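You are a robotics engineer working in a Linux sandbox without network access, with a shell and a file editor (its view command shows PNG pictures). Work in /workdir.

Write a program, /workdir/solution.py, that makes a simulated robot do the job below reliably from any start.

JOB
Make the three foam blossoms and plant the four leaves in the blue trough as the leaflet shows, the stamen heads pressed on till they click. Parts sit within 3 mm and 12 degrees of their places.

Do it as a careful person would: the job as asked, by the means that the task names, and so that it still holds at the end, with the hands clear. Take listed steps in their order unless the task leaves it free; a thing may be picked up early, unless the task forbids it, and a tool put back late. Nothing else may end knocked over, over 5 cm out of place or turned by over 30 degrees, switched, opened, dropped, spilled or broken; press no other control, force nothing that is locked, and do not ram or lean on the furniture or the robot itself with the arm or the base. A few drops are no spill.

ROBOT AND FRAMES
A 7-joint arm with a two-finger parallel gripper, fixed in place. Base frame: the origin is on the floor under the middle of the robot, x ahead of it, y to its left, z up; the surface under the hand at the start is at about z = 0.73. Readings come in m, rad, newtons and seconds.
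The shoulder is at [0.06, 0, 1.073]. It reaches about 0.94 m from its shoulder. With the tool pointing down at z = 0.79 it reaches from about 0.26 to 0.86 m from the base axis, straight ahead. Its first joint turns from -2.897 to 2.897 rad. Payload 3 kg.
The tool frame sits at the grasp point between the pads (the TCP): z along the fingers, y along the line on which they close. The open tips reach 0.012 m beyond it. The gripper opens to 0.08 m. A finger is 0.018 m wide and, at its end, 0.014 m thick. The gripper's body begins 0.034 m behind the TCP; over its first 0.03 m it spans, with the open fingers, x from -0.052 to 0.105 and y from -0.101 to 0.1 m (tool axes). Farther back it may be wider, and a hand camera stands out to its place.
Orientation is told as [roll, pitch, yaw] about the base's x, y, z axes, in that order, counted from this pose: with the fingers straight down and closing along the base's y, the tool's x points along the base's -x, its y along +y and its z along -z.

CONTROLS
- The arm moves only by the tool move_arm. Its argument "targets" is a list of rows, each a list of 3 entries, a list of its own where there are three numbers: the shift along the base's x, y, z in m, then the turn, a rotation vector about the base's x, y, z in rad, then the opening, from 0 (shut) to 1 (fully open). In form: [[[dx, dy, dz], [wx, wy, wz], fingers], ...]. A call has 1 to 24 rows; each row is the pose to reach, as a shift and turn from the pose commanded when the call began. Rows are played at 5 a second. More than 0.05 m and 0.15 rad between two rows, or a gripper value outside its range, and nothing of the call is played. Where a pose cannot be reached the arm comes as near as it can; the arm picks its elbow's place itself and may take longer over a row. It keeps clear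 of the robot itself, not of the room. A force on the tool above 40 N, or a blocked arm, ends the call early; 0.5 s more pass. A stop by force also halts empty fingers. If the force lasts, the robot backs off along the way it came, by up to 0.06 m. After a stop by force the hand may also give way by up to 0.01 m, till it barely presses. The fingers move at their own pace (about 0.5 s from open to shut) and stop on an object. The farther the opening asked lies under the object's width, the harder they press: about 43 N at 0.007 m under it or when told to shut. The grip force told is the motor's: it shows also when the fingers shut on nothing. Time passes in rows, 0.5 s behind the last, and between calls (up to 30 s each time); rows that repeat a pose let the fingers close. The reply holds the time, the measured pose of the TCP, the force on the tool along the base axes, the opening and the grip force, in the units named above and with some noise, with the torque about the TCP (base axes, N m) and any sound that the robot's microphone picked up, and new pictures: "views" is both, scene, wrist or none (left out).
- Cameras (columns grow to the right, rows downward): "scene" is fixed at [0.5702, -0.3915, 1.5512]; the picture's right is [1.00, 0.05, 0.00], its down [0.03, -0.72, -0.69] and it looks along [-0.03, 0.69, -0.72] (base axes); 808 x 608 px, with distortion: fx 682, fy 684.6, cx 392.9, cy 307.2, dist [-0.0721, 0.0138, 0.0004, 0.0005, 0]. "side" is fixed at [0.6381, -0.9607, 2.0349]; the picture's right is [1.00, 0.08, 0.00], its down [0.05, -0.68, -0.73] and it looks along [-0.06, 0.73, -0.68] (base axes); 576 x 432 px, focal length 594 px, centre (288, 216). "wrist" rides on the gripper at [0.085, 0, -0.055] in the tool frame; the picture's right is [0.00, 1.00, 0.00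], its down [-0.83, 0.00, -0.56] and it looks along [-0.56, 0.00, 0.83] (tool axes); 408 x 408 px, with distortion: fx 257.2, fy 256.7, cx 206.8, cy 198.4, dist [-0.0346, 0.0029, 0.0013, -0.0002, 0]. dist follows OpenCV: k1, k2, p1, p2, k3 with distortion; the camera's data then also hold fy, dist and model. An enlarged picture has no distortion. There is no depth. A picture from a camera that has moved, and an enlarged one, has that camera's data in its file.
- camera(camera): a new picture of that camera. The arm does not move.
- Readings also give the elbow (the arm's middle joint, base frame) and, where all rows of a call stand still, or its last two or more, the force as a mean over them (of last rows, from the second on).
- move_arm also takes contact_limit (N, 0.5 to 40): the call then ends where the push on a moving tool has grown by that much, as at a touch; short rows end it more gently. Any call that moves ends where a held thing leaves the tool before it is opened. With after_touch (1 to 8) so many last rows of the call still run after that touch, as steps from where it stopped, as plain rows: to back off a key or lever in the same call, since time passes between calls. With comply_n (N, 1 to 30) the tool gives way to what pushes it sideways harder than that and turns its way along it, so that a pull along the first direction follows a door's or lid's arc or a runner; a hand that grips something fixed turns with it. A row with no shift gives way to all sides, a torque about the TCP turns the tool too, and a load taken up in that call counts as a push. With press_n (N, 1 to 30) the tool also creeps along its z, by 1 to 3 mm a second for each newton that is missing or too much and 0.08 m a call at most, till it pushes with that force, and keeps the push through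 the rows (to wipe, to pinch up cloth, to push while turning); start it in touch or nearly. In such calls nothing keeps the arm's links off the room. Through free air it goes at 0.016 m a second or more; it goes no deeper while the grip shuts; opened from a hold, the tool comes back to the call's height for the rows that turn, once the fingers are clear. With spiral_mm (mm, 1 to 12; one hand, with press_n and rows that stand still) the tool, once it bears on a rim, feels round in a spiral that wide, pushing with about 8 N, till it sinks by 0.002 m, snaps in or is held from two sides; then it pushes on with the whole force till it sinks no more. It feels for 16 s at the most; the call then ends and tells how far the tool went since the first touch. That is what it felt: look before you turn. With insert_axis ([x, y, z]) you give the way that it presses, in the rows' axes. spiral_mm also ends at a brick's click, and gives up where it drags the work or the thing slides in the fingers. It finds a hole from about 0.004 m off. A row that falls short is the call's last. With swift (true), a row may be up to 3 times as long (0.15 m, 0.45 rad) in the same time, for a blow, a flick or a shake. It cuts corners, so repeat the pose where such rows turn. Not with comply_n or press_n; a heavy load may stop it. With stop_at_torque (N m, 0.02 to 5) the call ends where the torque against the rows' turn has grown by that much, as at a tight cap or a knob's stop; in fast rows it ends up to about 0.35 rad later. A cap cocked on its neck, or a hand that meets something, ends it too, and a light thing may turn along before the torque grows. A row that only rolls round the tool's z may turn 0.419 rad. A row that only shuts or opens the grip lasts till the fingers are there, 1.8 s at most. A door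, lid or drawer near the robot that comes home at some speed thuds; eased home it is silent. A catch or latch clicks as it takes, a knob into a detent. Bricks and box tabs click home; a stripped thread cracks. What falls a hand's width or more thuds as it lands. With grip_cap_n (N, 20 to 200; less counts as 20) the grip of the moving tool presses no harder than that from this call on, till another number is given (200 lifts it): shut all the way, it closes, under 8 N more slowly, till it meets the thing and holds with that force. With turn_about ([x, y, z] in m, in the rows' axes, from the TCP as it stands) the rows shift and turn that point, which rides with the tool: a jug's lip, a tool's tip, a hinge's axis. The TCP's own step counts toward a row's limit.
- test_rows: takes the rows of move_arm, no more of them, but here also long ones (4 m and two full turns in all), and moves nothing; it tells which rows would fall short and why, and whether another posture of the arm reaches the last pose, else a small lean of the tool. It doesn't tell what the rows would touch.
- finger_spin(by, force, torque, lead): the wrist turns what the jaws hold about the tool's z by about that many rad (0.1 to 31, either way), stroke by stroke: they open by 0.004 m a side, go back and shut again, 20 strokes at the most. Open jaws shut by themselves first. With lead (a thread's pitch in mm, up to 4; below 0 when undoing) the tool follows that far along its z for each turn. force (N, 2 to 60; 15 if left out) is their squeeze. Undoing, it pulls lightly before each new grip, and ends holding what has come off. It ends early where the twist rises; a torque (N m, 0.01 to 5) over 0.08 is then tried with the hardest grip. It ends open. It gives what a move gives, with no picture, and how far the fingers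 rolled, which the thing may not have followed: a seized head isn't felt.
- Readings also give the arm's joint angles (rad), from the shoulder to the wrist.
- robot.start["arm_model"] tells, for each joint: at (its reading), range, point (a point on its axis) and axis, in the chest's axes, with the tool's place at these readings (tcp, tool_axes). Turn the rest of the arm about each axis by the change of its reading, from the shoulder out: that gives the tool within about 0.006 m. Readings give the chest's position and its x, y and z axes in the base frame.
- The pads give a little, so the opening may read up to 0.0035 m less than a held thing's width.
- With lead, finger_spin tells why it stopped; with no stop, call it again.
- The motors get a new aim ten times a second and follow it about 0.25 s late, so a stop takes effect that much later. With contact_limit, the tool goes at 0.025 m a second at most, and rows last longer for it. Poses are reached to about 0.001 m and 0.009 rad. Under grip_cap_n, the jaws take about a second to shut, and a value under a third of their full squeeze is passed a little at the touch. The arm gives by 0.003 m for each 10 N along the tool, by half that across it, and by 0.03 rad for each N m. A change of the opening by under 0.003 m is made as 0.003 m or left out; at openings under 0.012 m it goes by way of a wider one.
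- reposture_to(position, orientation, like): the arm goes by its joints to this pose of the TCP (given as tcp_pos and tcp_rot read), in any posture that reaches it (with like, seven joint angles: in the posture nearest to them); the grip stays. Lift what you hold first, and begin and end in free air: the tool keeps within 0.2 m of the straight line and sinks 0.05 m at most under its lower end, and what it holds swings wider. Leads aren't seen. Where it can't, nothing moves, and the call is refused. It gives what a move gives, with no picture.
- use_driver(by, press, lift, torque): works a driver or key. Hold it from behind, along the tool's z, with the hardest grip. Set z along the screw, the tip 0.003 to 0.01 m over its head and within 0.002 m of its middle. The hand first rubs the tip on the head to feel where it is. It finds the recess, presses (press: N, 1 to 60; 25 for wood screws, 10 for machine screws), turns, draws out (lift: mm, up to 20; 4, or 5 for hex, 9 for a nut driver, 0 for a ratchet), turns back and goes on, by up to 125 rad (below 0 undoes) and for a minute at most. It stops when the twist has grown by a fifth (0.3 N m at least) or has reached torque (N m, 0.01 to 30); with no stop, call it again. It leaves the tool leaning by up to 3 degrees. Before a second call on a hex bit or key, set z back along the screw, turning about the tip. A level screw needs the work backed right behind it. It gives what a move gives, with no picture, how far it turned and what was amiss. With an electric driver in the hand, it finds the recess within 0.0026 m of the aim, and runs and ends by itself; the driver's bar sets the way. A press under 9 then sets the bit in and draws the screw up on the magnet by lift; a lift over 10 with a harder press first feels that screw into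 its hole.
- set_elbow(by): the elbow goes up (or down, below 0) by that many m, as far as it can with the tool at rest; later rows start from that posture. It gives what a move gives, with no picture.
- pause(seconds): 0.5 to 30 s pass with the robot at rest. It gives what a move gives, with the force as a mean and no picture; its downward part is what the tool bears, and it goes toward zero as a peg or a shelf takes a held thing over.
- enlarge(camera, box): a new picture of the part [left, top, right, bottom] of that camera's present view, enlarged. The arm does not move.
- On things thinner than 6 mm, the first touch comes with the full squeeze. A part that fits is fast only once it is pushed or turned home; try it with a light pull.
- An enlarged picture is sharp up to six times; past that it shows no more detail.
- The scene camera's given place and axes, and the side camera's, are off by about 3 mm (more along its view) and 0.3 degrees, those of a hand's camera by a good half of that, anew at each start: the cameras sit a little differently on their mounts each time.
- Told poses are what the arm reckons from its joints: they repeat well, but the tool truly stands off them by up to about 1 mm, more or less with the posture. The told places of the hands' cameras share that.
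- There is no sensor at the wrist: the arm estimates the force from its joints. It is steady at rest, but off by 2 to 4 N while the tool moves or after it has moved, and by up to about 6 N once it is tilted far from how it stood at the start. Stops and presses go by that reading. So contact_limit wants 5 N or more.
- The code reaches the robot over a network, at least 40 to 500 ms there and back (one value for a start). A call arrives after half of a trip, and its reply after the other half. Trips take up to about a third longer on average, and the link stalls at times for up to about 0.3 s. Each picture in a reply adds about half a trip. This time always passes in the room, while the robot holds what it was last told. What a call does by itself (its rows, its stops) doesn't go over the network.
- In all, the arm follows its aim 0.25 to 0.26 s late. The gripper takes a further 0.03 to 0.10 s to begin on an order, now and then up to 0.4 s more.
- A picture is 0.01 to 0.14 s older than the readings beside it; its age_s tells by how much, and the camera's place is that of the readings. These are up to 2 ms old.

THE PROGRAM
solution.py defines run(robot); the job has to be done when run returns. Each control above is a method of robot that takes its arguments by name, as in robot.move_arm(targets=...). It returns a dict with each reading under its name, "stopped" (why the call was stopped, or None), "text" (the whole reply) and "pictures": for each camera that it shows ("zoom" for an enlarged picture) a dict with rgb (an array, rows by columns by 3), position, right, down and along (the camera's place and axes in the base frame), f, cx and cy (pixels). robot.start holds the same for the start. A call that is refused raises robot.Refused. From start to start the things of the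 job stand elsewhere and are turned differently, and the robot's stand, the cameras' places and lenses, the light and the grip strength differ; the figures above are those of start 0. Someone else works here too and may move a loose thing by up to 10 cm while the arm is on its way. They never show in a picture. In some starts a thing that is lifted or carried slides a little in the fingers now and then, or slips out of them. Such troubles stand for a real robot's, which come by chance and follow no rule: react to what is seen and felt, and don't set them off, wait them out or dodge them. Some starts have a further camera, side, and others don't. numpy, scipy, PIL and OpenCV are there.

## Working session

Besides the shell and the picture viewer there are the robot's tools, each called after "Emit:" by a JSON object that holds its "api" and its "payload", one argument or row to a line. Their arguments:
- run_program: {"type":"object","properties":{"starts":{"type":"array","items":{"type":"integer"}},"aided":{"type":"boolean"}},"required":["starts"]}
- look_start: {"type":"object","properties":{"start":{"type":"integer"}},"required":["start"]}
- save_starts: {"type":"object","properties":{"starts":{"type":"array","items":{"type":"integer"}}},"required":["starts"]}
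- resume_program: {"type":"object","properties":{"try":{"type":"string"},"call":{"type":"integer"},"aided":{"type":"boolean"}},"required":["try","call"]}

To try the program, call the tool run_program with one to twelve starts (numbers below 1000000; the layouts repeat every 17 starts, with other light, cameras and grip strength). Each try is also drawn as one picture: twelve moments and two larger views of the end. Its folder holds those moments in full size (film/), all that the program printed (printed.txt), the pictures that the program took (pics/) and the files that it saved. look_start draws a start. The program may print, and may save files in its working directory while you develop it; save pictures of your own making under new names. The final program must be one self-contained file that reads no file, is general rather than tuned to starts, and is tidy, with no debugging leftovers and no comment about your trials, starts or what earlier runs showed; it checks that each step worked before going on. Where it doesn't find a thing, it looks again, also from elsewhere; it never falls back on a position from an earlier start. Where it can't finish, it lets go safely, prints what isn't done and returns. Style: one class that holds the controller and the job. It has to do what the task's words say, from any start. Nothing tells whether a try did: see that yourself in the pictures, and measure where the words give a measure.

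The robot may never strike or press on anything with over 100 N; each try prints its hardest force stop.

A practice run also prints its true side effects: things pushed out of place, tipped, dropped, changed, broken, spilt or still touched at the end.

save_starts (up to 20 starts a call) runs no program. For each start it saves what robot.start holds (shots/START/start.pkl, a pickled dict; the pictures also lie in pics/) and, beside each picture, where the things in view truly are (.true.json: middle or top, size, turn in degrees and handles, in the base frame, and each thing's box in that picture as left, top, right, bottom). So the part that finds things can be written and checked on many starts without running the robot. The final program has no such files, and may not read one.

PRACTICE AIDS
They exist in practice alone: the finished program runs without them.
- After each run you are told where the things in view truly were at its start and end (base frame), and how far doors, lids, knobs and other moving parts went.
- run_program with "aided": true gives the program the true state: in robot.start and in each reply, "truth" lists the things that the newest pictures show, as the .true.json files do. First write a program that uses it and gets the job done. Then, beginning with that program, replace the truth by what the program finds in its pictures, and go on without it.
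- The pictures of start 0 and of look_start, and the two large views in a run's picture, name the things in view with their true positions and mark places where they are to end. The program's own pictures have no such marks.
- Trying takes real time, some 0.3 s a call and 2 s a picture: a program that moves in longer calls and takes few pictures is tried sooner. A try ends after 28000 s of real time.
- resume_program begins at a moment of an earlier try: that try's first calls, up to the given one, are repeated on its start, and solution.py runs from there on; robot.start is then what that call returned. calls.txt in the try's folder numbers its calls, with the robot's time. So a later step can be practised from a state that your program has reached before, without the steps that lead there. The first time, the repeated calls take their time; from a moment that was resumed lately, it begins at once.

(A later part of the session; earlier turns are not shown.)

```bash
cd /workdir && cat src/d_fit.py src/e_find.py src/f_arm.py src/g_room.py src/h_parts.py
```

```text
# ---------------------------------------------------------------- fitting models to pictures

def squashed(T, axis, share):
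    """T with the thing squeezed by that share along the axis, about its own origin."""
    return pose(T[:3, 3], (np.eye(3) - share * np.outer(axis, axis)) @ T[:3, :3])


def edge_equations(view, model, T, reach):
    """For each edge point seen: the point, its pixel's gradient, the miss in pixels and a weight."""
    index, uv, normals = contour(view, model, T)
    points = apply(T, model.points[index])
    if not len(index):
        return points, points, np.zeros(0), np.zeros(0), 1.0
    local = apply(inverse(view.eye), points)
    scaled = normals * view.focal / local[:, 2:]
    gradient = np.column_stack([scaled, -np.sum(scaled * local[:, :2], 1) / local[:, 2]]) @ view.eye[:3, :3].T
    reach = max(2.0, reach * view.focal[0] / np.median(local[:, 2]))
    miss, strength = nearest_edges(view, uv, normals, reach)
    return points, gradient, miss, np.clip((strength - 1) / 8, 0, 1), reach


def robust_step(jacobian, miss, weight, scale, stiffness, offset):
    """Least squares that discounts stray edges, with a pull of offset + step towards nil."""
    step = np.zeros(jacobian.shape[1])
    for widen in (4, 2, 1.4, 1, 1, 1):
        trust = jacobian.T * (weight / (1 + ((miss - jacobian @ step) / (scale * widen)) ** 2))
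        step = np.linalg.solve(trust @ jacobian + np.diag(stiffness), trust @ miss - stiffness * offset)
    return step


def refine(model, T, views, reaches=(3, 2, 1.2, 0.7, 0.5), shift=5.0, tilt=20.0, twist=20.0, axis=UP, squash=0.0,
           squash_doubt=1e-5):
    """Moves the model till its contours lie on the pictures' edges. Doubts and reaches are in mm and degrees;
    the shift's doubt may differ across and along the first view's line of sight."""
    doubt = np.r_[np.ones(3) * shift * MM, np.radians([tilt, tilt, twist]), squash_doubt]
    offset, sight = np.zeros(7), frame(apply(T, model.middle) - views[0].eye[:3, 3], views[0].eye[:3, 0])
    for reach in reaches:
        rows = []
        for view in views:
            points, gradient, miss, weight, span = edge_equations(view, model, squashed(T, axis, squash), reach * MM)
            arm = points - T[:3, 3]
            jacobian = np.column_stack([gradient @ sight, np.cross(arm, gradient), -(gradient @ axis) * (arm @ axis)])
            rows.append((jacobian, miss, weight * 0.2, np.full(len(miss), max(0.5, span / 5))))
        step = robust_step(*map(np.concatenate, zip(*rows)), doubt ** -2.0, offset)
        offset += step
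        T, squash = nudged(T, np.r_[sight @ step[:3], step[3:6]]), squash + step[6]
    return Record(pose=T, squash=squash, fit=edge_fit(model, squashed(T, axis, squash), views))


def edge_fit(model, T, views):
    """The share of the model's contour that lies on an edge."""
    hits = []
    for view in views:
        _, _, miss, weight, span = edge_equations(view, model, T, 0.7 * MM)
        hits.append((np.abs(miss) < 0.65 * span) * np.minimum(1, 3 * weight))
    hits = np.concatenate(hits)
    return float(hits.sum() / max(len(hits), 30))


# ---------------------------------------------------------------- finding the trough

def from_above(view, T, bounds, cell):
    """The picture laid on the xy plane of T, within (left, right, near, far); rows run along y."""
    x, y = np.meshgrid(np.arange(*bounds[:2], cell), np.arange(*bounds[2:], cell))
    points = apply(T, np.dstack([x, y, 0 * x]))
    return sample(view.lab, pixels(view, points)), in_sight(view, points), points


def trough_guesses(view, height, count=4):
    """Poses at which the picture shows a bluish, light rim round darker, browner soil; the best first."""
    cell = 3 * MM
    lab, seen, points = from_above(view, pose(UP * height), (-0.3, 1.2, -1.2, 1.2), cell)
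    rim_like = (0.5 * lab[..., 0] - lab[..., 1] - lab[..., 2]) * seen
    x, y = np.meshgrid(*[np.arange(-55, 56) * cell / MM] * 2)
    guesses = []
    for degrees in range(0, 180, 3):
        along, across = np.abs(apply(spin(-degrees), np.dstack([x, y, 0 * x]))[..., :2]).transpose(2, 0, 1)
        out = np.maximum(along - 145, across - 48)
        scores = []
        for side in ((along > across + 97), (along <= across + 97)):
            rim, soil = side & (np.abs(out) < 3), side & (out < -5) & (out > -17)
            scores.append(cv2.filter2D(rim_like, -1, (rim / rim.sum() - soil / soil.sum()).astype(np.float32)))
        score = np.minimum(*scores) + scores[1]
        best = np.unravel_index(score.argmax(), score.shape)
        guesses.append((score[best], pose(points[best]) @ spin(degrees)))
    guesses.sort(key=lambda guess: -guess[0])
    return [T if T[:2, 1] @ T[:2, 3] > 0 else T @ spin(180) for _, T in guesses[:count]]


def trough_offset(view):
    """Where the trough is in a view that has it roughly right. Its rim's two edges are easily mixed up."""
    shifts = np.arange(-15, 16, 5) * MM
    fits = [refine(MODELS["trough"], pose((x, y, 0)), [view], (4, 3, 2, 1.2), shift=1.5, tilt=0.05, twist=1)
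            for x in shifts for y in shifts]
    return max(fits, key=lambda fit: fit.fit).pose


def calibrate(views, world, mount, reaches):
    """The trough's pose and the hand camera's true seat, from pictures of the trough."""
    doubt = np.array([30, 30, 30, 0.5, 0.5, 50, 2, 2, 2, 5, 5, 5]) * MM
    offset = np.zeros(12)
    for reach in reaches:
        rows = []
        for view in views:
            view.eye, view.screens = view.told @ mount, view.screens[:1]
            points, gradient, miss, weight, span = edge_equations(view, MODELS["trough"], world, reach * MM)
            axes = view.eye[:3, :3]
            jacobian = np.hstack([gradient, np.cross(points - world[:3, 3], gradient), -gradient @ axes,
                                  -np.cross(points - view.eye[:3, 3], gradient) @ axes])
            rows.append((jacobian, miss, weight * 0.2, np.full(len(miss), max(0.5, span / 5))))
        step = robust_step(*map(np.concatenate, zip(*rows)), doubt ** -2.0, offset)
        offset += step
        world, mount = nudged(world, step[:6]), mount @ nudged(np.eye(4), step[6:])
    return world, mount, edge_fit(MODELS["trough"], world, views)


def camera_seat(tools, cameras):
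    """The told camera's pose in the tool's frame, and the steady offset between their told places."""
    tools, cameras = np.array(tools), np.array(cameras)
    rows = np.concatenate([np.hstack([tool[:3, :3], np.eye(3)]) for tool in tools])
    seat, bias = np.linalg.lstsq(rows, (cameras - tools)[:, :3, 3].ravel(), rcond=None)[0].reshape(2, 3)
    return pose(seat, Rotation.from_matrix((inverse(tools) @ cameras)[:, :3, :3]).mean().as_matrix()), bias


# ---------------------------------------------------------------- the arm's joints

def make_arm(start, world):
    """The arm in the given frame; its limits leave out a straight elbow and a hand folded back."""
    model = start["arm_model"]
    chest = inverse(world) @ pose(start["chest position"], np.transpose(start["chest axes"]))
    limits = np.transpose(model["range"]) + [[0.06], [-0.06]]
    limits[0, 1], limits[0, 3], limits[1, 5] = -0.9, 0.66, 2.5
    return Record(at=np.array(model["at"]), limits=limits, points=apply(chest, model["point"]),
                  axes=unit(model["axis"] @ chest[:3, :3].T), ahead=heading(chest[:3, 0]),
                  tool=chest @ pose(model["tcp"], np.transpose(model["tool_axes"])))


def forward(arm, postures):
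    """For each posture: the tool's pose, and a point and the axis of each joint."""
    chain = np.tile(np.eye(4), (len(postures), 1, 1))
    points, axes = np.zeros((2, len(postures), 7, 3))
    for k, angles in enumerate((postures - arm.at).T[:, :, None, None]):
        points[:, k] = chain[:, :3, :3] @ arm.points[k] + chain[:, :3, 3]
        axes[:, k] = chain[:, :3, :3] @ arm.axes[k]
        generator = np.zeros((4, 4))
        generator[:3] = np.column_stack([np.cross(np.eye(3), arm.axes[k]), np.cross(arm.points[k], arm.axes[k])])
        chain = chain @ (np.eye(4) + np.sin(angles) * generator + (1 - np.cos(angles)) * (generator @ generator))
    return chain @ arm.tool, points, axes


def solve(arm, goals, postures, rounds=30, ease=0.15):
    """Postures near the given ones that reach the goals, eased off the joints' ends, and whether they do."""
    low, high = arm.limits
    for k in range(rounds + 1):
        tools, points, axes = forward(arm, postures)
        turns = Rotation.from_matrix(goals[..., :3, :3] @ tools[:, :3, :3].transpose(0, 2, 1)).as_rotvec()
        miss = np.hstack([goals[..., :3, 3] - tools[:, :3, 3], 0.3 * turns])
        if k == rounds:
            return postures, np.linalg.norm(miss, axis=1) < 1.5 * MM
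        jacobian = np.concatenate([np.cross(axes, tools[:, None, :3, 3] - points), 0.3 * axes], 2).transpose(0, 2, 1)
        free = np.where((postures <= low) | (postures >= high), 0.1, 1.0)[:, None]
        weighted = (jacobian * free).transpose(0, 2, 1)
        pseudo = weighted @ np.linalg.inv(jacobian @ weighted + 1e-4 * np.eye(6))
        drift = ease * (k < rounds - 4) * (np.clip(postures, low + 0.6, high - 0.6) - postures)
        step = drift + (pseudo @ (miss - (jacobian @ drift[..., None])[..., 0])[..., None])[..., 0]
        postures = np.clip(postures + step / np.maximum(1, np.abs(step).max(1, keepdims=True) / 0.35), low, high)


def within_reach(arm, tools):
    """A quick test that sorts out poses for which the wrist would be too far from the shoulder."""
    span = tools[:, :3, 3] - 0.207 * tools[:, :3, 2] - arm.points[1]
    along = np.sum(span * tools[:, :3, 2], 1)
    return np.hypot(along, np.linalg.norm(np.cross(span, tools[:, :3, 2]), axis=1) - 0.088) < 0.714


def postures_for(arm, tools, present):
    """For each pose several postures, found from the present one and from some usual ones, and which reach it."""
    usual = np.array([[0, 0.5, 0, 1.7, wrist, 1.0, roll] for wrist in (-1.8, 0, 1.8) for roll in (-2.3, 0.7)])
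    seeds = np.tile(np.vstack([present, usual]), (len(tools), 1, 1))
    away = tools[:, :3, 3] - arm.points[0]
    seeds[:, 1:, 0] = np.radians(wrapped(np.degrees(np.arctan2(away[:, 1], away[:, 0])) - arm.ahead))[:, None]
    postures, reached = solve(arm, np.repeat(tools, seeds.shape[1], 0), seeds.reshape(-1, 7))
    return postures.reshape(seeds.shape), reached.reshape(seeds.shape[:2])


def strain(arm, postures):
    """Nil in an easy posture, and up to about one with a joint at its end."""
    slack = np.minimum(postures - arm.limits[0], arm.limits[1] - postures)
    slack[..., 3] += 0.15
    return np.sum(np.maximum(0, 1 - slack / 0.35) ** 2, -1)


# ---------------------------------------------------------------- room and hand as boxes (built in mm)

def boxes(*rows):
    """Boxes from rows of x, y and z ranges."""
    return np.array(rows, float).reshape(-1, 3, 2) * MM


def box_gap(points, box):
    gap = -np.inf
    for k in range(3):
        gap = np.maximum(gap, np.maximum(box[k, 0] - points[..., k], points[..., k] - box[k, 1]))
    return gap


def box_corners(box):
    return np.array(np.meshgrid(*box)).reshape(3, -1).T


def chain_points(corners, spacing):
    """Points along a line through the corners."""
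    corners = np.array(corners, float)
    return np.concatenate([np.linspace(a, b, int(np.linalg.norm(b - a) / spacing) + 2)
                           for a, b in zip(corners, corners[1:])]) * MM


def top_edges(box, spacing):
    return chain_points(box_corners(box)[[1, 3, 7, 5, 1]] / MM, spacing)


def screened(eye, points, solids):
    """Whether a box stands between the eye and each point."""
    sight = points - eye
    ends = (solids + [MM, -MM] - eye[..., None, :, None]) / np.where(sight == 0, 1e-9, sight)[..., None, :, None]
    near, far = ends.min(-1).max(-1), ends.max(-1).min(-1)
    return np.any((near < far) & (far > 0) & (near < 1), -1)


# The work place, in the trough's frame.
BENCH, MAT, TROUGH, RACK, *CLOTH, WALL = ROOM = boxes(
    (-617, 1500, -248, 450, -800, -46), (-420, 380, -190, 130, -60, -40), (-147, 147, -50, 50, -60, 0),
    (186, 214, -149, 90, -60, -22), (280, 345, 215, 290, -60, -22), (345, 400, 192, 260, -60, -24),
    (295, 490, 255, 420, -60, 20), (-2000, 2000, 440, 600, -800, 1500))
RACK_HOLES = ((200, -135), (200, -65), (200, 5), (200, 75))
PEGS = ((335, 20), (335, -50), (335, -120))
EDGES = np.concatenate([top_edges(MAT, 8), top_edges(TROUGH, 5), top_edges(RACK, 5)] + [top_edges(box, 15) for box in CLOTH]
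                       + [chain_points([(x, y, -40), (x, y, -33)], 4) for x, y in PEGS])
# The leaflet leans back, and may stand more to the left or to the right: its frame is sheared, its middle always there.
SHEAR = np.array([[1, 0, 0, 0], [0, 1, 0.577, 0.151 - 0.577 * BENCH[2, 1]], [0, 0, 1, 0], [0, 0, 0, 1]])
LEAFLET, LEAFLET_MIDDLE = boxes((-210, 210, 0, 200, -46, 211), (-180, 150, 0, 400, -60, 215))
MODELS["leaflet"] = mesh([surface(apply(SHEAR, box_corners(LEAFLET)[:4]).reshape(2, 2, 3) / MM)], 6)
STEM_POINTS = np.concatenate([chain_points([(x + side, y - side, 0), (x - side, y + side, z + PIN_LENGTH)], 4)
                              for x, y, z in STEMS for side in (-2, 2)])
# In the tool's frame: a finger (y counted from its pad), and the rest of the hand.
FINGER = boxes((-8.75, 8.75, 0, 14, -5, 12), (-10, 10, 5, 20, -14, -5), (-11, 11, 10, 26, -34, -14))
PALM = boxes((-23, 23, -102, 102, -60, -34), (-29, 29, -102, 102, -110, -60), (-52, 0, -18, 18, -86, -45),
             (60, 108, -15, 15, -86, -47), (0, 90, -10, 10, -105, -62), (-46, 46, -100, 100, -155, -108))
HAND_CORNERS = np.concatenate([box_corners(box) for box in (*PALM, boxes((-9, 9, -54, 54, 0, 12))[0])])
POINTING_DOWN = pose(axes=np.diag([-1.0, 1.0, -1.0]))
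PALM_MARGIN, ARM_MARGIN, PAD_TIP, PAD_HALF, FULL_OPENING = 5 * MM, 12 * MM, 12 * MM, 8.75 * MM, 80 * MM


def finger_boxes(opening):
    right = FINGER + np.array([0, opening / 2, 0])[:, None]
    left = right.copy()
    left[:, 1] = -right[:, 1, ::-1]
    return np.concatenate([right, left])


def room_gap(points):
    return np.min([box_gap(points, box) for box in ROOM] + [0.85 * box_gap(apply(inverse(SHEAR), points), LEAFLET_MIDDLE)], 0)


def leaflet_ends(box):
    """Points of the leaflet's face to the left and right of its middle."""
    across = np.r_[np.arange(box[0, 0], LEAFLET_MIDDLE[0, 0], 0.013), np.arange(box[0, 1], LEAFLET_MIDDLE[0, 1], -0.013)]
    return apply(SHEAR, [(x, 0, z) for x in across for z in np.linspace(*box[2], 20)])


def support_height(points):
    """The height of what lies under each point."""
    return np.max([np.where(box_gap(points * [1, 1, 0] + UP * box[2, 0], box) <= 0, box[2, 1], BENCH[2, 1])
                   for box in (MAT, TROUGH, RACK)], 0)


def carried(tools, points):
    """Points of the tool's frame, for each of the tool's poses."""
    return points @ tools[:, :3, :3].transpose(0, 2, 1) + tools[:, None, :3, 3]


def points_gap(tools, narrow, wide, points):
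    """How far the hand keeps from the points, at each pose and any opening from narrow to wide."""
    if not len(points):
        return np.ones(len(tools))
    local = ((points - tools[:, None, :3, 3]) @ tools[:, :3, :3]).astype(np.float32)
    local[..., 1] = np.abs(local[..., 1])
    gaps = [box_gap(local, box).min(1) - PALM_MARGIN for box in PALM]
    narrow, wide = np.reshape(narrow, (-1, 1)) / 2, np.reshape(wide, (-1, 1)) / 2
    local[..., 1] -= np.clip(local[..., 1] - 7 * MM, narrow, wide)
    return np.min(gaps + [box_gap(local, box).min(1) for box in FINGER], 0)


def nearby_gap(tools, opening, points):
    """As points_gap, for many poses and points: those far from the hand are left out."""
    gap, opening = np.ones(len(tools)), np.broadcast_to(opening, len(tools))
    for first in range(0, len(tools), 30):
        batch = slice(first, first + 30)
        hull = carried(tools[batch], HAND_CORNERS).reshape(-1, 3)
        near = points[box_gap(points, np.column_stack([hull.min(0), hull.max(0)])) < 0.03]
        gap[batch] = points_gap(tools[batch], opening[batch], opening[batch], near)
    return gap


def hand_gap(tools, opening, things):
    """How far the hand keeps from the room and from the points of things, at each pose."""
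    opening = np.broadcast_to(opening, len(tools))
    spread = opening[:, None, None] / 2 * tools[:, None, :3, 1]
    corners = np.concatenate([box_corners(box) for box in FINGER])
    fingers = np.hstack([carried(tools, corners) + spread, carried(tools, corners * [1, -1, 1]) - spread])
    palm = carried(tools, np.concatenate([box_corners(box) for box in PALM]))
    gap = np.minimum(room_gap(fingers).min(1), room_gap(palm).min(1) - PALM_MARGIN)
    free = gap > -2 * MM
    gap[free] = np.minimum(gap[free], nearby_gap(tools[free], opening[free], np.concatenate([EDGES, things])))
    return gap


def arm_gap(arm, postures, things):
    """How far the forearm and the wrist keep from the room and from the points of things."""
    tools, points, axes = forward(arm, postures)
    elbow, wrist = points[:, 3], points[:, 4]
    balls = np.stack([elbow + (wrist - elbow) * share for share in (0, 0.25, 0.5, 0.75, 1)]
                     + [wrist + side * 0.065 * axes[:, 5] for side in (-1, 1)]
                     + [tools[:, :3, 3] - back * tools[:, :3, 2] for back in (0.252, 0.207, 0.162)], 1)
    radii = np.array([90, 75, 70, 70, 62, 55, 55, 55, 60, 52]) * MM
    nearest = cKDTree(things).query(balls)[0]
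    return (np.minimum(room_gap(balls), nearest) - radii).min(1) - ARM_MARGIN


# ---------------------------------------------------------------- telling parts from what they lie on

BACKDROP_TINTS = np.array([(0.2, -0.32), (0.06, 0.03), (0.23, -0.26), (-0.06, 0.04), (0.04, -0.03)])


def backdrop(view):
    """What each pixel would show without the parts: 0 hidden or unknown, 1 wood, 2 mat, 3 soil, 4 trough, 5 floor."""
    uv = np.dstack(np.meshgrid(*[np.arange(0.5, n, 2) for n in view.size]))
    eye, bench, mat, soil = view.eye[:3, 3], *[at_height(view, uv, box[2, 1]) for box in (BENCH, MAT, TROUGH)]
    label = np.where(bench[..., 1] < BENCH[1, 0], 5, 1)
    label[box_gap(mat, MAT) < 1e-6] = 2
    label[screened(eye, bench, ROOM[3:4] + [-MM, MM])] = 1
    label[screened(eye, bench, ROOM[2:3] + [-MM, MM])] = 4
    label[box_gap(soil * [1, 1, 0] - 0.01 * UP, TROUGH) < -4.2 * MM] = 3
    for T, solids in (view.screens[-1], (np.eye(4), ROOM[4:])):
        label[screened(apply(inverse(T), eye), apply(inverse(T), bench), solids + [-3 * MM, 3 * MM])] = 0
    label[np.abs(bench[..., 0] + 0.02) > 0.592] = 0
    return cv2.resize(label.astype(np.uint8), tuple(view.size), interpolation=cv2.INTER_NEAREST)


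def hand_mask(view):
    mask, (T, solids) = np.zeros(view.rgb.shape[:2], np.uint8), view.screens[0]
    for box in solids[:2 * len(FINGER)] + [-2 * MM, 2 * MM]:
        cv2.fillConvexPoly(mask, cv2.convexHull(pixels(view, apply(T, box_corners(box))).astype(np.int32)), 1)
    return mask > 0


def tints(view):
    """Red and blue against green, as logarithms: these change little with shade."""
    logs = np.log(cv2.GaussianBlur(view.rgb.astype(np.float32), (0, 0), 0.9) + 6)
    return logs[..., ::2] - logs[..., 1:2]


def foreground(view, known):
    """The pixels that differ from the backdrop, and those of which nothing can be told, as at known things."""
    label, tint, green = backdrop(view), tints(view), view.rgb[..., 1].astype(np.float32)
    grain = np.linalg.norm(at_height(view, view.centre, MAT[2, 1]) - view.eye[:3, 3]) / view.focal[0] / MM
    blind = (label == 0) | hand_mask(view)
    for model, T in known:
        if in_picture(view, pixels(view, apply(T, model.vertices))).any():
            blind |= cv2.dilate(silhouette(view, model, T), disc(1.5 / grain)) > 0
    odd, borders = np.full(label.shape, 9.0), np.zeros(label.shape)
    for k, usual in enumerate(BACKDROP_TINTS, 1):
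        plain = (label == k) & (np.linalg.norm(tint - usual, axis=2) < 0.22) & ~blind
        typical = np.median(np.vstack([tint[plain], np.tile(usual, (200, 1))]), 0)
        way = typical - usual
        share = np.clip((tint - usual) @ way / (way @ way + 1e-6), 0.6 * (np.linalg.norm(way) < 0.09), 1)
        differs = np.linalg.norm(tint - usual - share[..., None] * way, axis=2)
        if k == 1:
            paler = cv2.morphologyEx(cv2.blur(view.rgb[..., 2], (3, 3)), cv2.MORPH_TOPHAT, disc(11 / grain)) > 18
            differs = np.where(view.rgb[..., 0] > 250, np.maximum(paler & (tint[..., 1] > -0.2), -0.36 - tint[..., 1]), differs)
        if k == 2 and plain.any():
            differs[green > 2.3 * np.median(green[plain])] = 1
        near = cv2.dilate((label == k).astype(np.uint8), disc(2.5 / grain)) > 0
        odd, borders = np.where(near, np.minimum(odd, differs), odd), borders + near
    mask = ((odd > np.where(borders > 1, 0.17, 0.12)) & ~blind).astype(np.uint8)
    mask = cv2.morphologyEx(mask, cv2.MORPH_OPEN, disc(0.7 / grain))
    return cv2.morphologyEx(mask, cv2.MORPH_CLOSE, disc(1.0 / grain)) > 0, blind


def disc(radius):
    return cv2.getStructuringElement(cv2.MORPH_ELLIPSE, (2 * max(1, int(round(radius))) + 1,) * 2)
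```

```bash
cd /workdir && cat src/i_search.py src/j_grasp.py
```

```text
# ---------------------------------------------------------------- finding parts, however they lie

COLOURS = dict(calyx="green", leaf="green", large="white", medium="yellow", head="yellow", small="orange")
SOCKETS = cKDTree(np.array(HOLES + RACK_HOLES) * MM)
SYMMETRY = dict(calyx=72, large=72, medium=72, small=72, leaf=360, head=1)


def make_part(kind, T, sure, merit=0.0):
    return Record(kind=kind, pose=T, sure=sure, merit=merit)


def part_points(part, T=None):
    return apply(part.pose if T is None else T, MODELS[part.kind].hull)


def middle_of(part):
    return apply(part.pose, MODELS[part.kind].middle)


def grain_at(view, point):
    """The width of a pixel at the point."""
    return np.linalg.norm(point - view.eye[:3, 3]) / view.focal[0]


def opened(mask, radius):
    return cv2.morphologyEx(mask.astype(np.uint8), cv2.MORPH_OPEN, disc(radius)) > 0


def grown(mask, radius):
    return cv2.dilate(mask.astype(np.uint8), disc(radius)) > 0


def colour_patches(view, mask, grain):
    """Where the mask clearly has the colour of one or another kind of part."""
    red, blue = tints(view).transpose(2, 0, 1)
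    green, pale = (red < -0.12) & (blue < -0.2), blue > -0.58
    patches = dict(green=(green, 1), white=(~green & (blue > -0.7) & (view.rgb[..., 1] > 90), 7),
                   yellow=(~green & ~pale & (red < 0.35), 2.5), orange=(~pale & (red >= 0.33), 3.5))
    return {colour: opened(mask & patch, radius * MM / grain) for colour, (patch, radius) in patches.items()}


def all_orientations(kind):
    count = 110
    height, round_about = 1 - 2 * np.arange(count) / (count - 0.99), 2.39996 * np.arange(count)
    tips = np.column_stack([np.cos(round_about), np.sin(round_about), 0 * height]) * np.arccos(height)[:, None]
    spins = np.linspace(0, SYMMETRY[kind], SYMMETRY[kind] // 20 + 1, endpoint=False)
    return (np.array([turn(tip) for tip in tips])[:, None] @ np.array([spin(a) for a in spins])).reshape(-1, 4, 4)


def settle(model, poses, shadows, scale):
    """One step that draws each pose into the shadows' room and out to their outlines, and its cost before that."""
    points, every = carried(poses, model.hull), np.arange(len(poses))[:, None]
    spots, pulls, weights = [], [], []
    for view, way_in, outline, grain in ((each.view, each.way_in, each.outline, each.grain) for each in shadows):
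        uv = pixels(view, points).astype(np.float32)
        nearest = (np.sum(uv ** 2, 2)[:, None] - 2 * outline @ uv.transpose(0, 2, 1)).argmin(2)
        way_out = outline - uv[every, nearest]
        way_out *= np.maximum(0, 1 - 1.2 * MM / (grain * np.linalg.norm(way_out, axis=2, keepdims=True) + 1e-9))
        for spot, way in ((points, sample(way_in, uv)), (points[every, nearest], way_out)):
            spots.append(spot)
            pulls.append(way @ view.eye[:3, :2].T * grain)
            weights.append(np.full(spot.shape[1], (2 if spot is points else 1) / spot.shape[1] / len(shadows)))
    gaps = np.where(SOCKETS.query(points[..., :2])[0] < 5 * MM, 1, room_gap(points))
    spots = np.hstack(spots + [points[every, gaps.argmin(1)[:, None]]])
    pulls = np.hstack(pulls + [-gaps.min(1)[:, None, None] * UP])
    weights = np.concatenate(weights + [[0.1]])
    length, middles = np.linalg.norm(pulls, axis=2), carried(poses, model.middle[None])
    rows = np.concatenate([unit(pulls), np.cross(spots - middles, unit(pulls)) / 0.015], 2)
    trust = (rows * (weights / (1 + (length / scale) ** 2) ** 2)[..., None]).transpose(0, 2, 1)
    step = np.linalg.solve(trust @ rows + 0.015 * np.eye(6), trust @ length[..., None])[..., 0]
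    moved = poses.copy()
    moved[:, :3, :3] = Rotation.from_rotvec(step[:, 3:] / 0.015).as_matrix() @ poses[:, :3, :3]
    moved[:, :3, 3] = middles[:, 0] + step[:, :3] - moved[:, :3, :3] @ model.middle
    return moved, np.minimum(length, scale) @ weights / scale


def turned_apart(kind, A, B):
    """The angle between two poses of a part, leaving out turns that make no difference."""
    between = inverse(A) @ B
    twist = np.degrees(np.arctan2(between[1, 0] - between[0, 1], between[0, 0] + between[1, 1]))
    return max(angle(A[:3, 2], B[:3, 2]), abs(wrapped(twist, SYMMETRY[kind])))


def likely_poses(kind, poses, shadows):
    """The few different poses, reached from the given ones, that match the shadows best."""
    for count, scale in zip(np.geomspace(len(poses), 120, 14).astype(int), np.geomspace(0.01, 0.002, 14)):
        poses, cost = settle(MODELS[kind], poses[:count], shadows, scale)
        poses, cost = poses[cost.argsort()], np.sort(cost)
    chosen = []
    for T in poses[cost < 1.4 * cost[0] + 0.08]:
        if len(chosen) < 8 and all(turned_apart(kind, T, S) > 15 or distance(T, S) > 0.006 for S in chosen):
            chosen.append(T)
    return chosen


def shadow(sight, blob):
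    """The sight with a blob, points on its outline, and the way into the room from each pixel."""
    way_in = distance_transform_edt(~sight.room, return_distances=False, return_indices=True) - np.indices(blob.shape)
    way_in[:, [0, -1]], way_in[:, :, [0, -1]] = 0, 0
    outline = np.argwhere(blob & grown(~blob, 1))[:, ::-1].astype(np.float32)
    return Record(**vars(sight), blob=blob, outline=spread_out(outline, 50),
                  way_in=np.dstack(way_in[::-1]).astype(np.float32))


def head_sense(T, view):
    """Above nil if the head's top is the redder end, as its anthers are."""
    red = tints(view)[..., 0]
    foot, top = [sample(red, pixels(view, apply(T, [(x * MM, y * MM, z * MM) for x in (-3, 0, 3) for y in (-3, 0, 3)])))
                 for z in (4, 21)]
    return float(np.clip(np.median(top) - np.median(foot), -0.15, 0.15))


def judged(kind, fit, shadows):
    """The fit as a part, with how much of the blobs it explains (mm squared) and whether it can be trusted."""
    covered = spilt = sense = 0.0
    for each in shadows:
        area = silhouette(each.view, MODELS[kind], fit.pose) * (each.grain / MM) ** 2 / len(shadows)
        covered, spilt = covered + area[each.blob].sum(), spilt + area[~each.room].sum()
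        sense += 1.5 * head_sense(fit.pose, each.view) / len(shadows) if kind == "head" else 0
    sense += 0.05 * fit.pose[2, 2] * (kind in LAYERS)
    return make_part(kind, fit.pose, spilt < 0.25 * covered and fit.fit > 0.62,
                     (covered - 1.5 * spilt) * (0.2 + fit.fit + sense))


def blobs_of(mask, grain):
    """The mask's separate patches, without specks, the largest first."""
    mask = opened(mask, 0.8 * MM / grain)
    _, labels, stats, _ = cv2.connectedComponentsWithStats(grown(mask, 3 * MM / grain).astype(np.uint8))
    blobs = [(labels == k) & mask for k in np.argsort(-stats[1:, 4]) + 1]
    return [blob for blob in blobs if blob.sum() * (grain / MM) ** 2 > 90]


def coloured_blobs(sight, colour):
    """The blobs not yet explained that hold this colour, less what has another."""
    foreign = np.any([patch for other, patch in sight.patches.items() if other != colour], 0) & ~sight.patches[colour]
    blobs = blobs_of(sight.left & ~grown(foreign, 1.5 * MM / sight.grain), sight.grain)
    return [blob for blob in blobs if np.sum(blob & sight.patches[colour]) * (sight.grain / MM) ** 2 > 35]


def explain(colour, blob, sights, random):
    """The part of that colour which best explains a blob of the last sight, and what the others show there."""
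    view, uv = sights[-1].view, np.argwhere(blob)[:, ::-1]
    on_soil = support_height(at_height(view, uv.mean(0), 0.008)) == 0
    spots = at_height(view, uv, 0.008 + (0 if on_soil else MAT[2, 1]))
    point, kinds = spots.mean(0), [kind for kind in COLOURS if COLOURS[kind] == colour]
    if np.any(grown(blob, 2) & sights[-1].cut) and np.abs(uv - view.centre).max(1).min() > view.size[0] / 6:
        return make_part(kinds[-1], pose(point - MODELS[kinds[-1]].middle), False)
    shadows = [shadow(sights[-1], blob)]
    for sight in sights[:-1]:
        there = np.zeros_like(blob)
        there[tuple(np.clip(pixels(sight.view, spots), 0, sight.view.size - 1).astype(int).T[::-1])] = True
        same = [other for other in coloured_blobs(sight, colour) if np.any(other & grown(there, 4 * MM / sight.grain))]
        if same:
            shadows.append(shadow(sight, np.any(same, 0)))
    parts = []
    for kind in kinds:
        poses = all_orientations(kind)
        poses = np.resize(poses, (max(600, len(poses)), 4, 4))
        aside = (random.choice(spots, len(poses)) - point) * random.random((len(poses), 1)) ** 2
        poses[:, :3, 3] = point + aside - poses[:, :3, :3] @ MODELS[kind].hull.mean(0)
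        for T in likely_poses(kind, poses, shadows):
            fit = refine(MODELS[kind], T, [each.view for each in shadows], shift=1.5 * len(shadows), tilt=8, twist=8)
            parts.append(judged(kind, fit, shadows))
    return max(parts, key=lambda part: part.merit)


def make_sight(view, known):
    """A view sorted into what is left to explain, its colours, and the room within which a part may lie."""
    grain = grain_at(view, at_height(view, view.centre, MAT[2, 1]))
    mask, blind = foreground(view, [(MODELS["stems"], np.eye(4))] + [(MODELS[part.kind], part.pose) for part in known])
    room = blind | mask | ~grown(~grown(mask, 3 * MM / grain), 3 * MM / grain)
    cut = np.pad(hand_mask(view)[1:-1, 1:-1], 1, constant_values=True)
    return Record(view=view, grain=grain, left=mask, room=room, cut=cut, patches=colour_patches(view, mask, grain))


def parts_in(views, known, random):
    """The parts, other than the known ones, that the last view shows."""
    sights, parts = [make_sight(view, known) for view in views], []
    last = sights[-1]
    for _ in range(20):
        blobs = [(colour, blob) for colour in last.patches for blob in coloured_blobs(last, colour)]
        if not blobs:
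            break
        colour, blob = max(blobs, key=lambda entry: entry[1].sum())
        parts.append(part := explain(colour, blob, sights, random))
        for sight in sights if part.sure else []:
            sight.left &= ~grown(silhouette(sight.view, MODELS[part.kind], part.pose), 2.5 * MM / sight.grain)
        if np.sum(last.left & blob) > 0.85 * blob.sum():
            last.left &= ~blob
    return parts


def merged(old, new):
    """Both lists of parts, without the doubtful ones that another part accounts for."""
    parts = []
    for part in sorted(new + old, key=lambda part: (not part.sure, -part.merit)):
        alike = [other for other in parts if COLOURS[other.kind] == COLOURS[part.kind]]
        if all(np.linalg.norm((part_points(other) - middle_of(part))[:, :2], axis=1).min() > 0.012 if not part.sure else
               np.linalg.norm(middle_of(other) - middle_of(part)) > 0.009 for other in alike):
            parts.append(part)
    return parts


# ---------------------------------------------------------------- ways to hold the parts (mm and degrees)

PAD = box_corners(FINGER[0])[:, ::2]


def pinches(sides, leans, pasts, lows):
    """Tool poses in a part's frame that close across its axis, each with the camera on either hand: coming from a
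    side, leaning so far off the axis, the pads reaching so far past the axis and so low along it."""
    side, lean, past, low = [a.ravel() for a in np.meshgrid(sides, leans, pasts, lows)]
    tools, rounds = np.tile(np.eye(4), (2, len(side), 1, 1))
    tools[:, :3, :3] = Rotation.from_rotvec(np.outer(np.radians(lean), [0, 1, 0])).as_matrix() @ POINTING_DOWN[:3, :3]
    tools[:, :3:2, 3] = np.column_stack([-past, low]) * MM - (tools[:, :3:2, :3:2] @ PAD.T).min(2)
    rounds[:, :3, :3] = Rotation.from_rotvec(np.outer(np.radians(side), UP)).as_matrix()
    return np.concatenate([rounds @ tools, rounds @ tools @ spin(180)])


def grasp_set(tools, cost, width, grip, spread):
    """Grasps of a place that wide, with the opening that holds it and the one with which the hand comes and goes."""
    return [Record(tools=tools, cost=cost + np.zeros(len(tools)), width=width * MM, grip=grip * MM, spread=spread * MM)]


def shank_grasps(span, width, grip, spread, lows):
    """Grasps of a round shank between two heights; the more of it lies on the pads, the better."""
    tools = pinches(range(0, 360, 10), range(0, 181, 11), (2.2, 3.4, 4.5, 8), lows)
    axis = carried(inverse(tools), np.outer(np.arange(*span, 0.5) * MM, UP))
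    axis[..., 1] = 7 * MM
    covered = (np.clip(-box_gap(axis, FINGER[0]) / (4 * MM), 0, 1) ** 2).sum(1) / 2
    return grasp_set(tools[covered > 0.7], 5 / (0.7 + covered[covered > 0.7]), width, grip, spread)


def blade_grasps():
    """Grasps of the leaf by the faces of its blade, from all round."""
    tools = [pose(np.array([radius, 0, height]) * MM) @ turn([0, -np.radians(slope), 0]) @ spin(side)
             @ turn([np.pi / 2, 0, 0]) @ pose(UP * (past * MM - PAD_TIP)) @ spin(flip)
             for radius, height, slope in ((17, 19, 23), (27, 22.5, 16), (37, 24.5, 8)) for side in range(0, 360, 10)
             for past in (-2, 2) for flip in (0, 180)]
    return grasp_set(np.array(tools), 1, 3.5, 0, 16)


def rough_grasps(kind, T):
    """Pinches at any slant with the part's widest places on the pads: good enough to move it where there is room."""
    points = MODELS[kind].hull
    turns = np.array([spin(yaw) @ POINTING_DOWN @ turn([roll, pitch, 0]) for yaw in range(0, 360, 10)
                      for roll in np.linspace(-0.36, 0.36, 7) for pitch in np.linspace(-0.75, 0.75, 11)])
    tools = inverse(pose(axes=T[:3, :3])) @ turns
    local = points @ tools[:, :3, :3]
    ends = [np.average(local, 1, np.exp(side * local[..., 1:2] / (0.4 * MM)) * np.ones(3)) for side in (-1, 1)]
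    span, middle = np.abs(ends[1] - ends[0]) / MM, (ends[0] + ends[1]) / 2
    skew, grasps = np.hypot(span[:, 0], span[:, 2]) / span[:, 1], []
    for aside in (-6, -3, 0, 3, 6):
        for past in (1.5, 2.5, 4, 6):
            margin = np.minimum(PAD_HALF / MM - abs(aside) - span[:, 0] / 2, past - span[:, 2] / 2)
            good = (margin > 0) & (skew < 0.5)
            placed = tools[good]
            placed[:, :3, 3] = np.einsum("nij,nj->ni", placed[:, :3, :3], middle[good] + [aside * MM, 0, past * MM - PAD_TIP])
            width = span[good, 1] + 0.8
            grasps += grasp_set(placed, 4 * skew[good] + 3 / (1 + margin[good]), width, 0.86 * width, width + 6)
    return joined(grasps)


def slanted(grasps):
    """The grasps with the pads set askew and the fingers less open: the part comes into line as they close."""
    pivot = pose(UP * 0.008)
    return joined([Record(tools=grasps.tools @ pivot @ turn([roll, 0, yaw]) @ inverse(pivot), grip=grasps.grip,
                          cost=grasps.cost + 1 + 3 * np.hypot(roll, yaw), width=grasps.width + 0.012 * np.hypot(roll, yaw),
                          spread=grasps.width + 0.016 * np.hypot(roll, yaw) + 5 * MM)
                   for roll in (-0.4, 0, 0.4) for yaw in (-0.4, 0, 0.4)])


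def rim_grasps(side, low, width, grip, aside=0.0):
    """Grasps of a layer by its rim: upright, and, for one that lies on its face, from its back."""
    grasps = []
    for lean, height in [(lean, low - lean / 12) for lean in (0, 9, 18, 27)] + [(180, -5), (168, -7), (156, -8)]:
        past = (PAD_HALF * abs(np.cos(np.radians(lean))) + 0.006 * np.sin(np.radians(lean))) / MM
        tools = np.concatenate([pinches(np.arange(5) * 72 + side + half, lean, past + sign * aside, height + up)
                                for half, sign in ((0, -1), (180, 1)) for up in (0, 1.5)])
        for roll in (0, -9, 9):
            cost = (min(lean, 180 - lean) / 22) ** 2 + abs(roll) / 8 + 0.1 * (tools[:, 2, 3] - tools[:, 2, 3].min()) / MM
            grasps += grasp_set(tools @ pose(UP * 0.005) @ turn([np.radians(roll), 0, 0]) @ pose(UP * -0.005), cost,
                                width, grip, 1.05 * width + 10)
    return grasps


def joined(grasps):
    return Record(**{name: np.concatenate([np.resize(getattr(each, name), (len(each.tools), *shape)) for each in grasps])
                     for name, shape in dict(tools=(4, 4), cost=(), width=(), grip=(), spread=()).items()})


def chosen(grasps, index):
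    return Record(**{name: values[index] for name, values in vars(grasps).items()})


def rated(grasps, cost):
    """The grasps with a further cost, less those for which it is endless."""
    return chosen(Record(**{**vars(grasps), "cost": grasps.cost + cost}), np.isfinite(cost))


def clear_of(kind, grasps):
    """Those grasps with which the fingers keep off the rest of the part as they come and as they close."""
    points = spread_out(MODELS[kind].points, 200)
    gap = np.concatenate([[]] + [
        np.min([points_gap(some.tools @ pose(UP * -back), some.spread if back else some.width + 2 * MM, some.spread, points)
                for back in (0, 0.012, 0.024)], 0)
        for some in (chosen(grasps, slice(first, first + 500)) for first in range(0, len(grasps.cost), 500))])
    return rated(grasps, np.where(gap > 0, np.maximum(0, 1 - gap / MM), np.inf))


GRASPS = dict(
    calyx=joined(rim_grasps(0, 3.2, 32.6, 26.5, 1)), large=joined(rim_grasps(90, 4, 56.5, 47)),
    medium=joined(rim_grasps(90, 6, 47, 39)), small=joined(rim_grasps(90, 7, 38.3, 31)),
    leaf=clear_of("leaf", joined(shank_grasps((0, 17), 12, 0, 21, (-17, -14, -11, -8, -6.6, -5, -3, 1, 3, 6))
                                 + blade_grasps())),
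    head=joined(shank_grasps((11, 23), 17, 14.8, 25, (0, 3, 6, 9, 11))))


def lean_cost(arm, tools):
    """A first, quick rating of the tool's poses: upright is best; out of reach or in the table won't do."""
    lean = np.degrees(np.arccos(np.clip(-tools[:, 2, 2], -1, 1)))
    ends = carried(tools, np.array([(-PAD_HALF, 0, PAD_TIP), (PAD_HALF, 0, PAD_TIP), (0.1, 0, -0.05)]))
    return np.where((lean < 90) & within_reach(arm, tools) & (room_gap(ends).min(1) > 0), (lean / 60) ** 2, np.inf)


def crowding_cost(tools, spread, fixed, loose):
    """Rates the room that the open hand has at the poses, and on its way out along the fingers."""
    cost = np.zeros(len(tools))
    for back, wanted in ((0, 0.5), (6, 2.5), (18, 4), (APPROACH / MM, 6)):
        index = np.flatnonzero(np.isfinite(cost))
        if not len(index):
            break
        out = tools[index] @ pose(UP * -back * MM)
        gap, brush = hand_gap(out, spread[index], fixed) / MM, nearby_gap(out, spread[index], loose) / MM
        cost[index] += np.where((gap > 0.3) & (brush > -5),
                                np.maximum(0, 1 - gap / wanted) + np.maximum(0, 1 - brush / 3) ** 2, np.inf)
    return cost


# ---------------------------------------------------------------- where the parts go

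APPROACH, HOVER = 35 * MM, 9 * MM
SEATS = dict(calyx=0, large=11.9, medium=18.5, small=25.3, head=32.5)
# How high over its seat a part may be let go (mm), the best first.
RELEASES = dict(leaf=(0,), calyx=(1.5, 4, 7), large=(3, 6, 9), medium=(3, 6, 9), small=(3, 6, 8), head=(1.6,))
# How a part may be laid down, and what that costs. A layer let go on its edge drops on its back.
RESTS = dict(leaf=[(turn([side * np.radians(tilt), 0, 0]) @ spin(side * roll), cost) for side in (-1, 1)
                   for tilt, roll, cost in ((90, 20, 0), (90, 5, 2), (110, 10, 3), (130, 10, 4), (65, 15, 3))],
             head=[(turn([0, 1.48, 0]) @ spin(roll), 0) for roll in range(0, 360, 20)],
             **dict.fromkeys(LAYERS, [(np.eye(4), 0)] + [(turn([0, tilt, 0]) @ spin(roll), 2 + 2 * tilt)
                                                         for tilt in (0.9, 1.25, 1.5) for roll in range(0, 72, 18)]))


def make_slots():
    """The places of all parts, in the leaflet's order. The inner leaves go first: the outer holes serve as stands."""
    slots = [Record(kind="leaf", name=f"leaf {k + 1}", mouth=0.0,
                    pose=pose(np.r_[HOLES[k], 0] * MM) @ spin(LEAF_HEADINGS[k])) for k in (1, 2, 0, 3)]
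    return slots + [Record(kind=kind, name=f"{NAMES[kind]} of blossom {k + 1}", mouth=(z + PIN_LENGTH) * MM,
                           pose=pose(np.array([x, y, z + SEATS[kind]]) * MM) @ spin(LAYER_HEADINGS.get(kind, 0)))
                    for kind in SEATS for k, (x, y, z) in enumerate(STEMS)]


def make_target(T, cost, role, mouth):
    """A pose in which to let a part go, with how far over it the part's lowest end comes to the mouth."""
    return Record(pose=T, cost=cost, role=role, rise=max(0.0, mouth - T[2, 3]))


def home_targets(slot):
    mouth = slot.mouth + (LEAF_PIN if slot.kind == "leaf" else 0)
    return [make_target(shifted(slot.pose, UP * height * MM) @ spin(yaw), 0.4 * k, "home", mouth)
            for k, height in enumerate(RELEASES[slot.kind]) for yaw in range(0, 360, max(20, SYMMETRY[slot.kind]))]


def stand_targets():
    """A leaf stuck part way into a hole, best turned so that the hand has room to take it again from above."""
    targets, above = [], pinches(180, 0, 3.6, 6)
    for place in (pose(np.r_[hole, 0] * MM) @ spin(yaw) for hole in HOLES for yaw in range(0, 360, 20)):
        cramped = hand_gap(place @ above, 0.021, STEM_POINTS).max() < 3 * MM
        targets += [make_target(shifted(place, UP * height * MM), 2 + 3 * cramped + 0.05 * height ** 2, "stand", LEAF_PIN)
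                    for height in (0.5, 4, 5.6, 7.2, 8.6)]
    return targets


def rest_targets(kind, spots):
    targets = []
    for rest, cost in RESTS[kind]:
        points = apply(rest, MODELS[kind].hull)
        resting = shifted(rest, -np.r_[points[:, :2].mean(0), points[:, 2].min()])
        targets += [make_target(pose(spot + UP * drop * MM) @ spin(yaw) @ resting, 12 + cost + 0.3 * k + drop / 2, "rest", -1)
                    for k, spot in enumerate(spots) for yaw in range(0, 360, 60) for drop in (1.2, 5)]
    return targets
```

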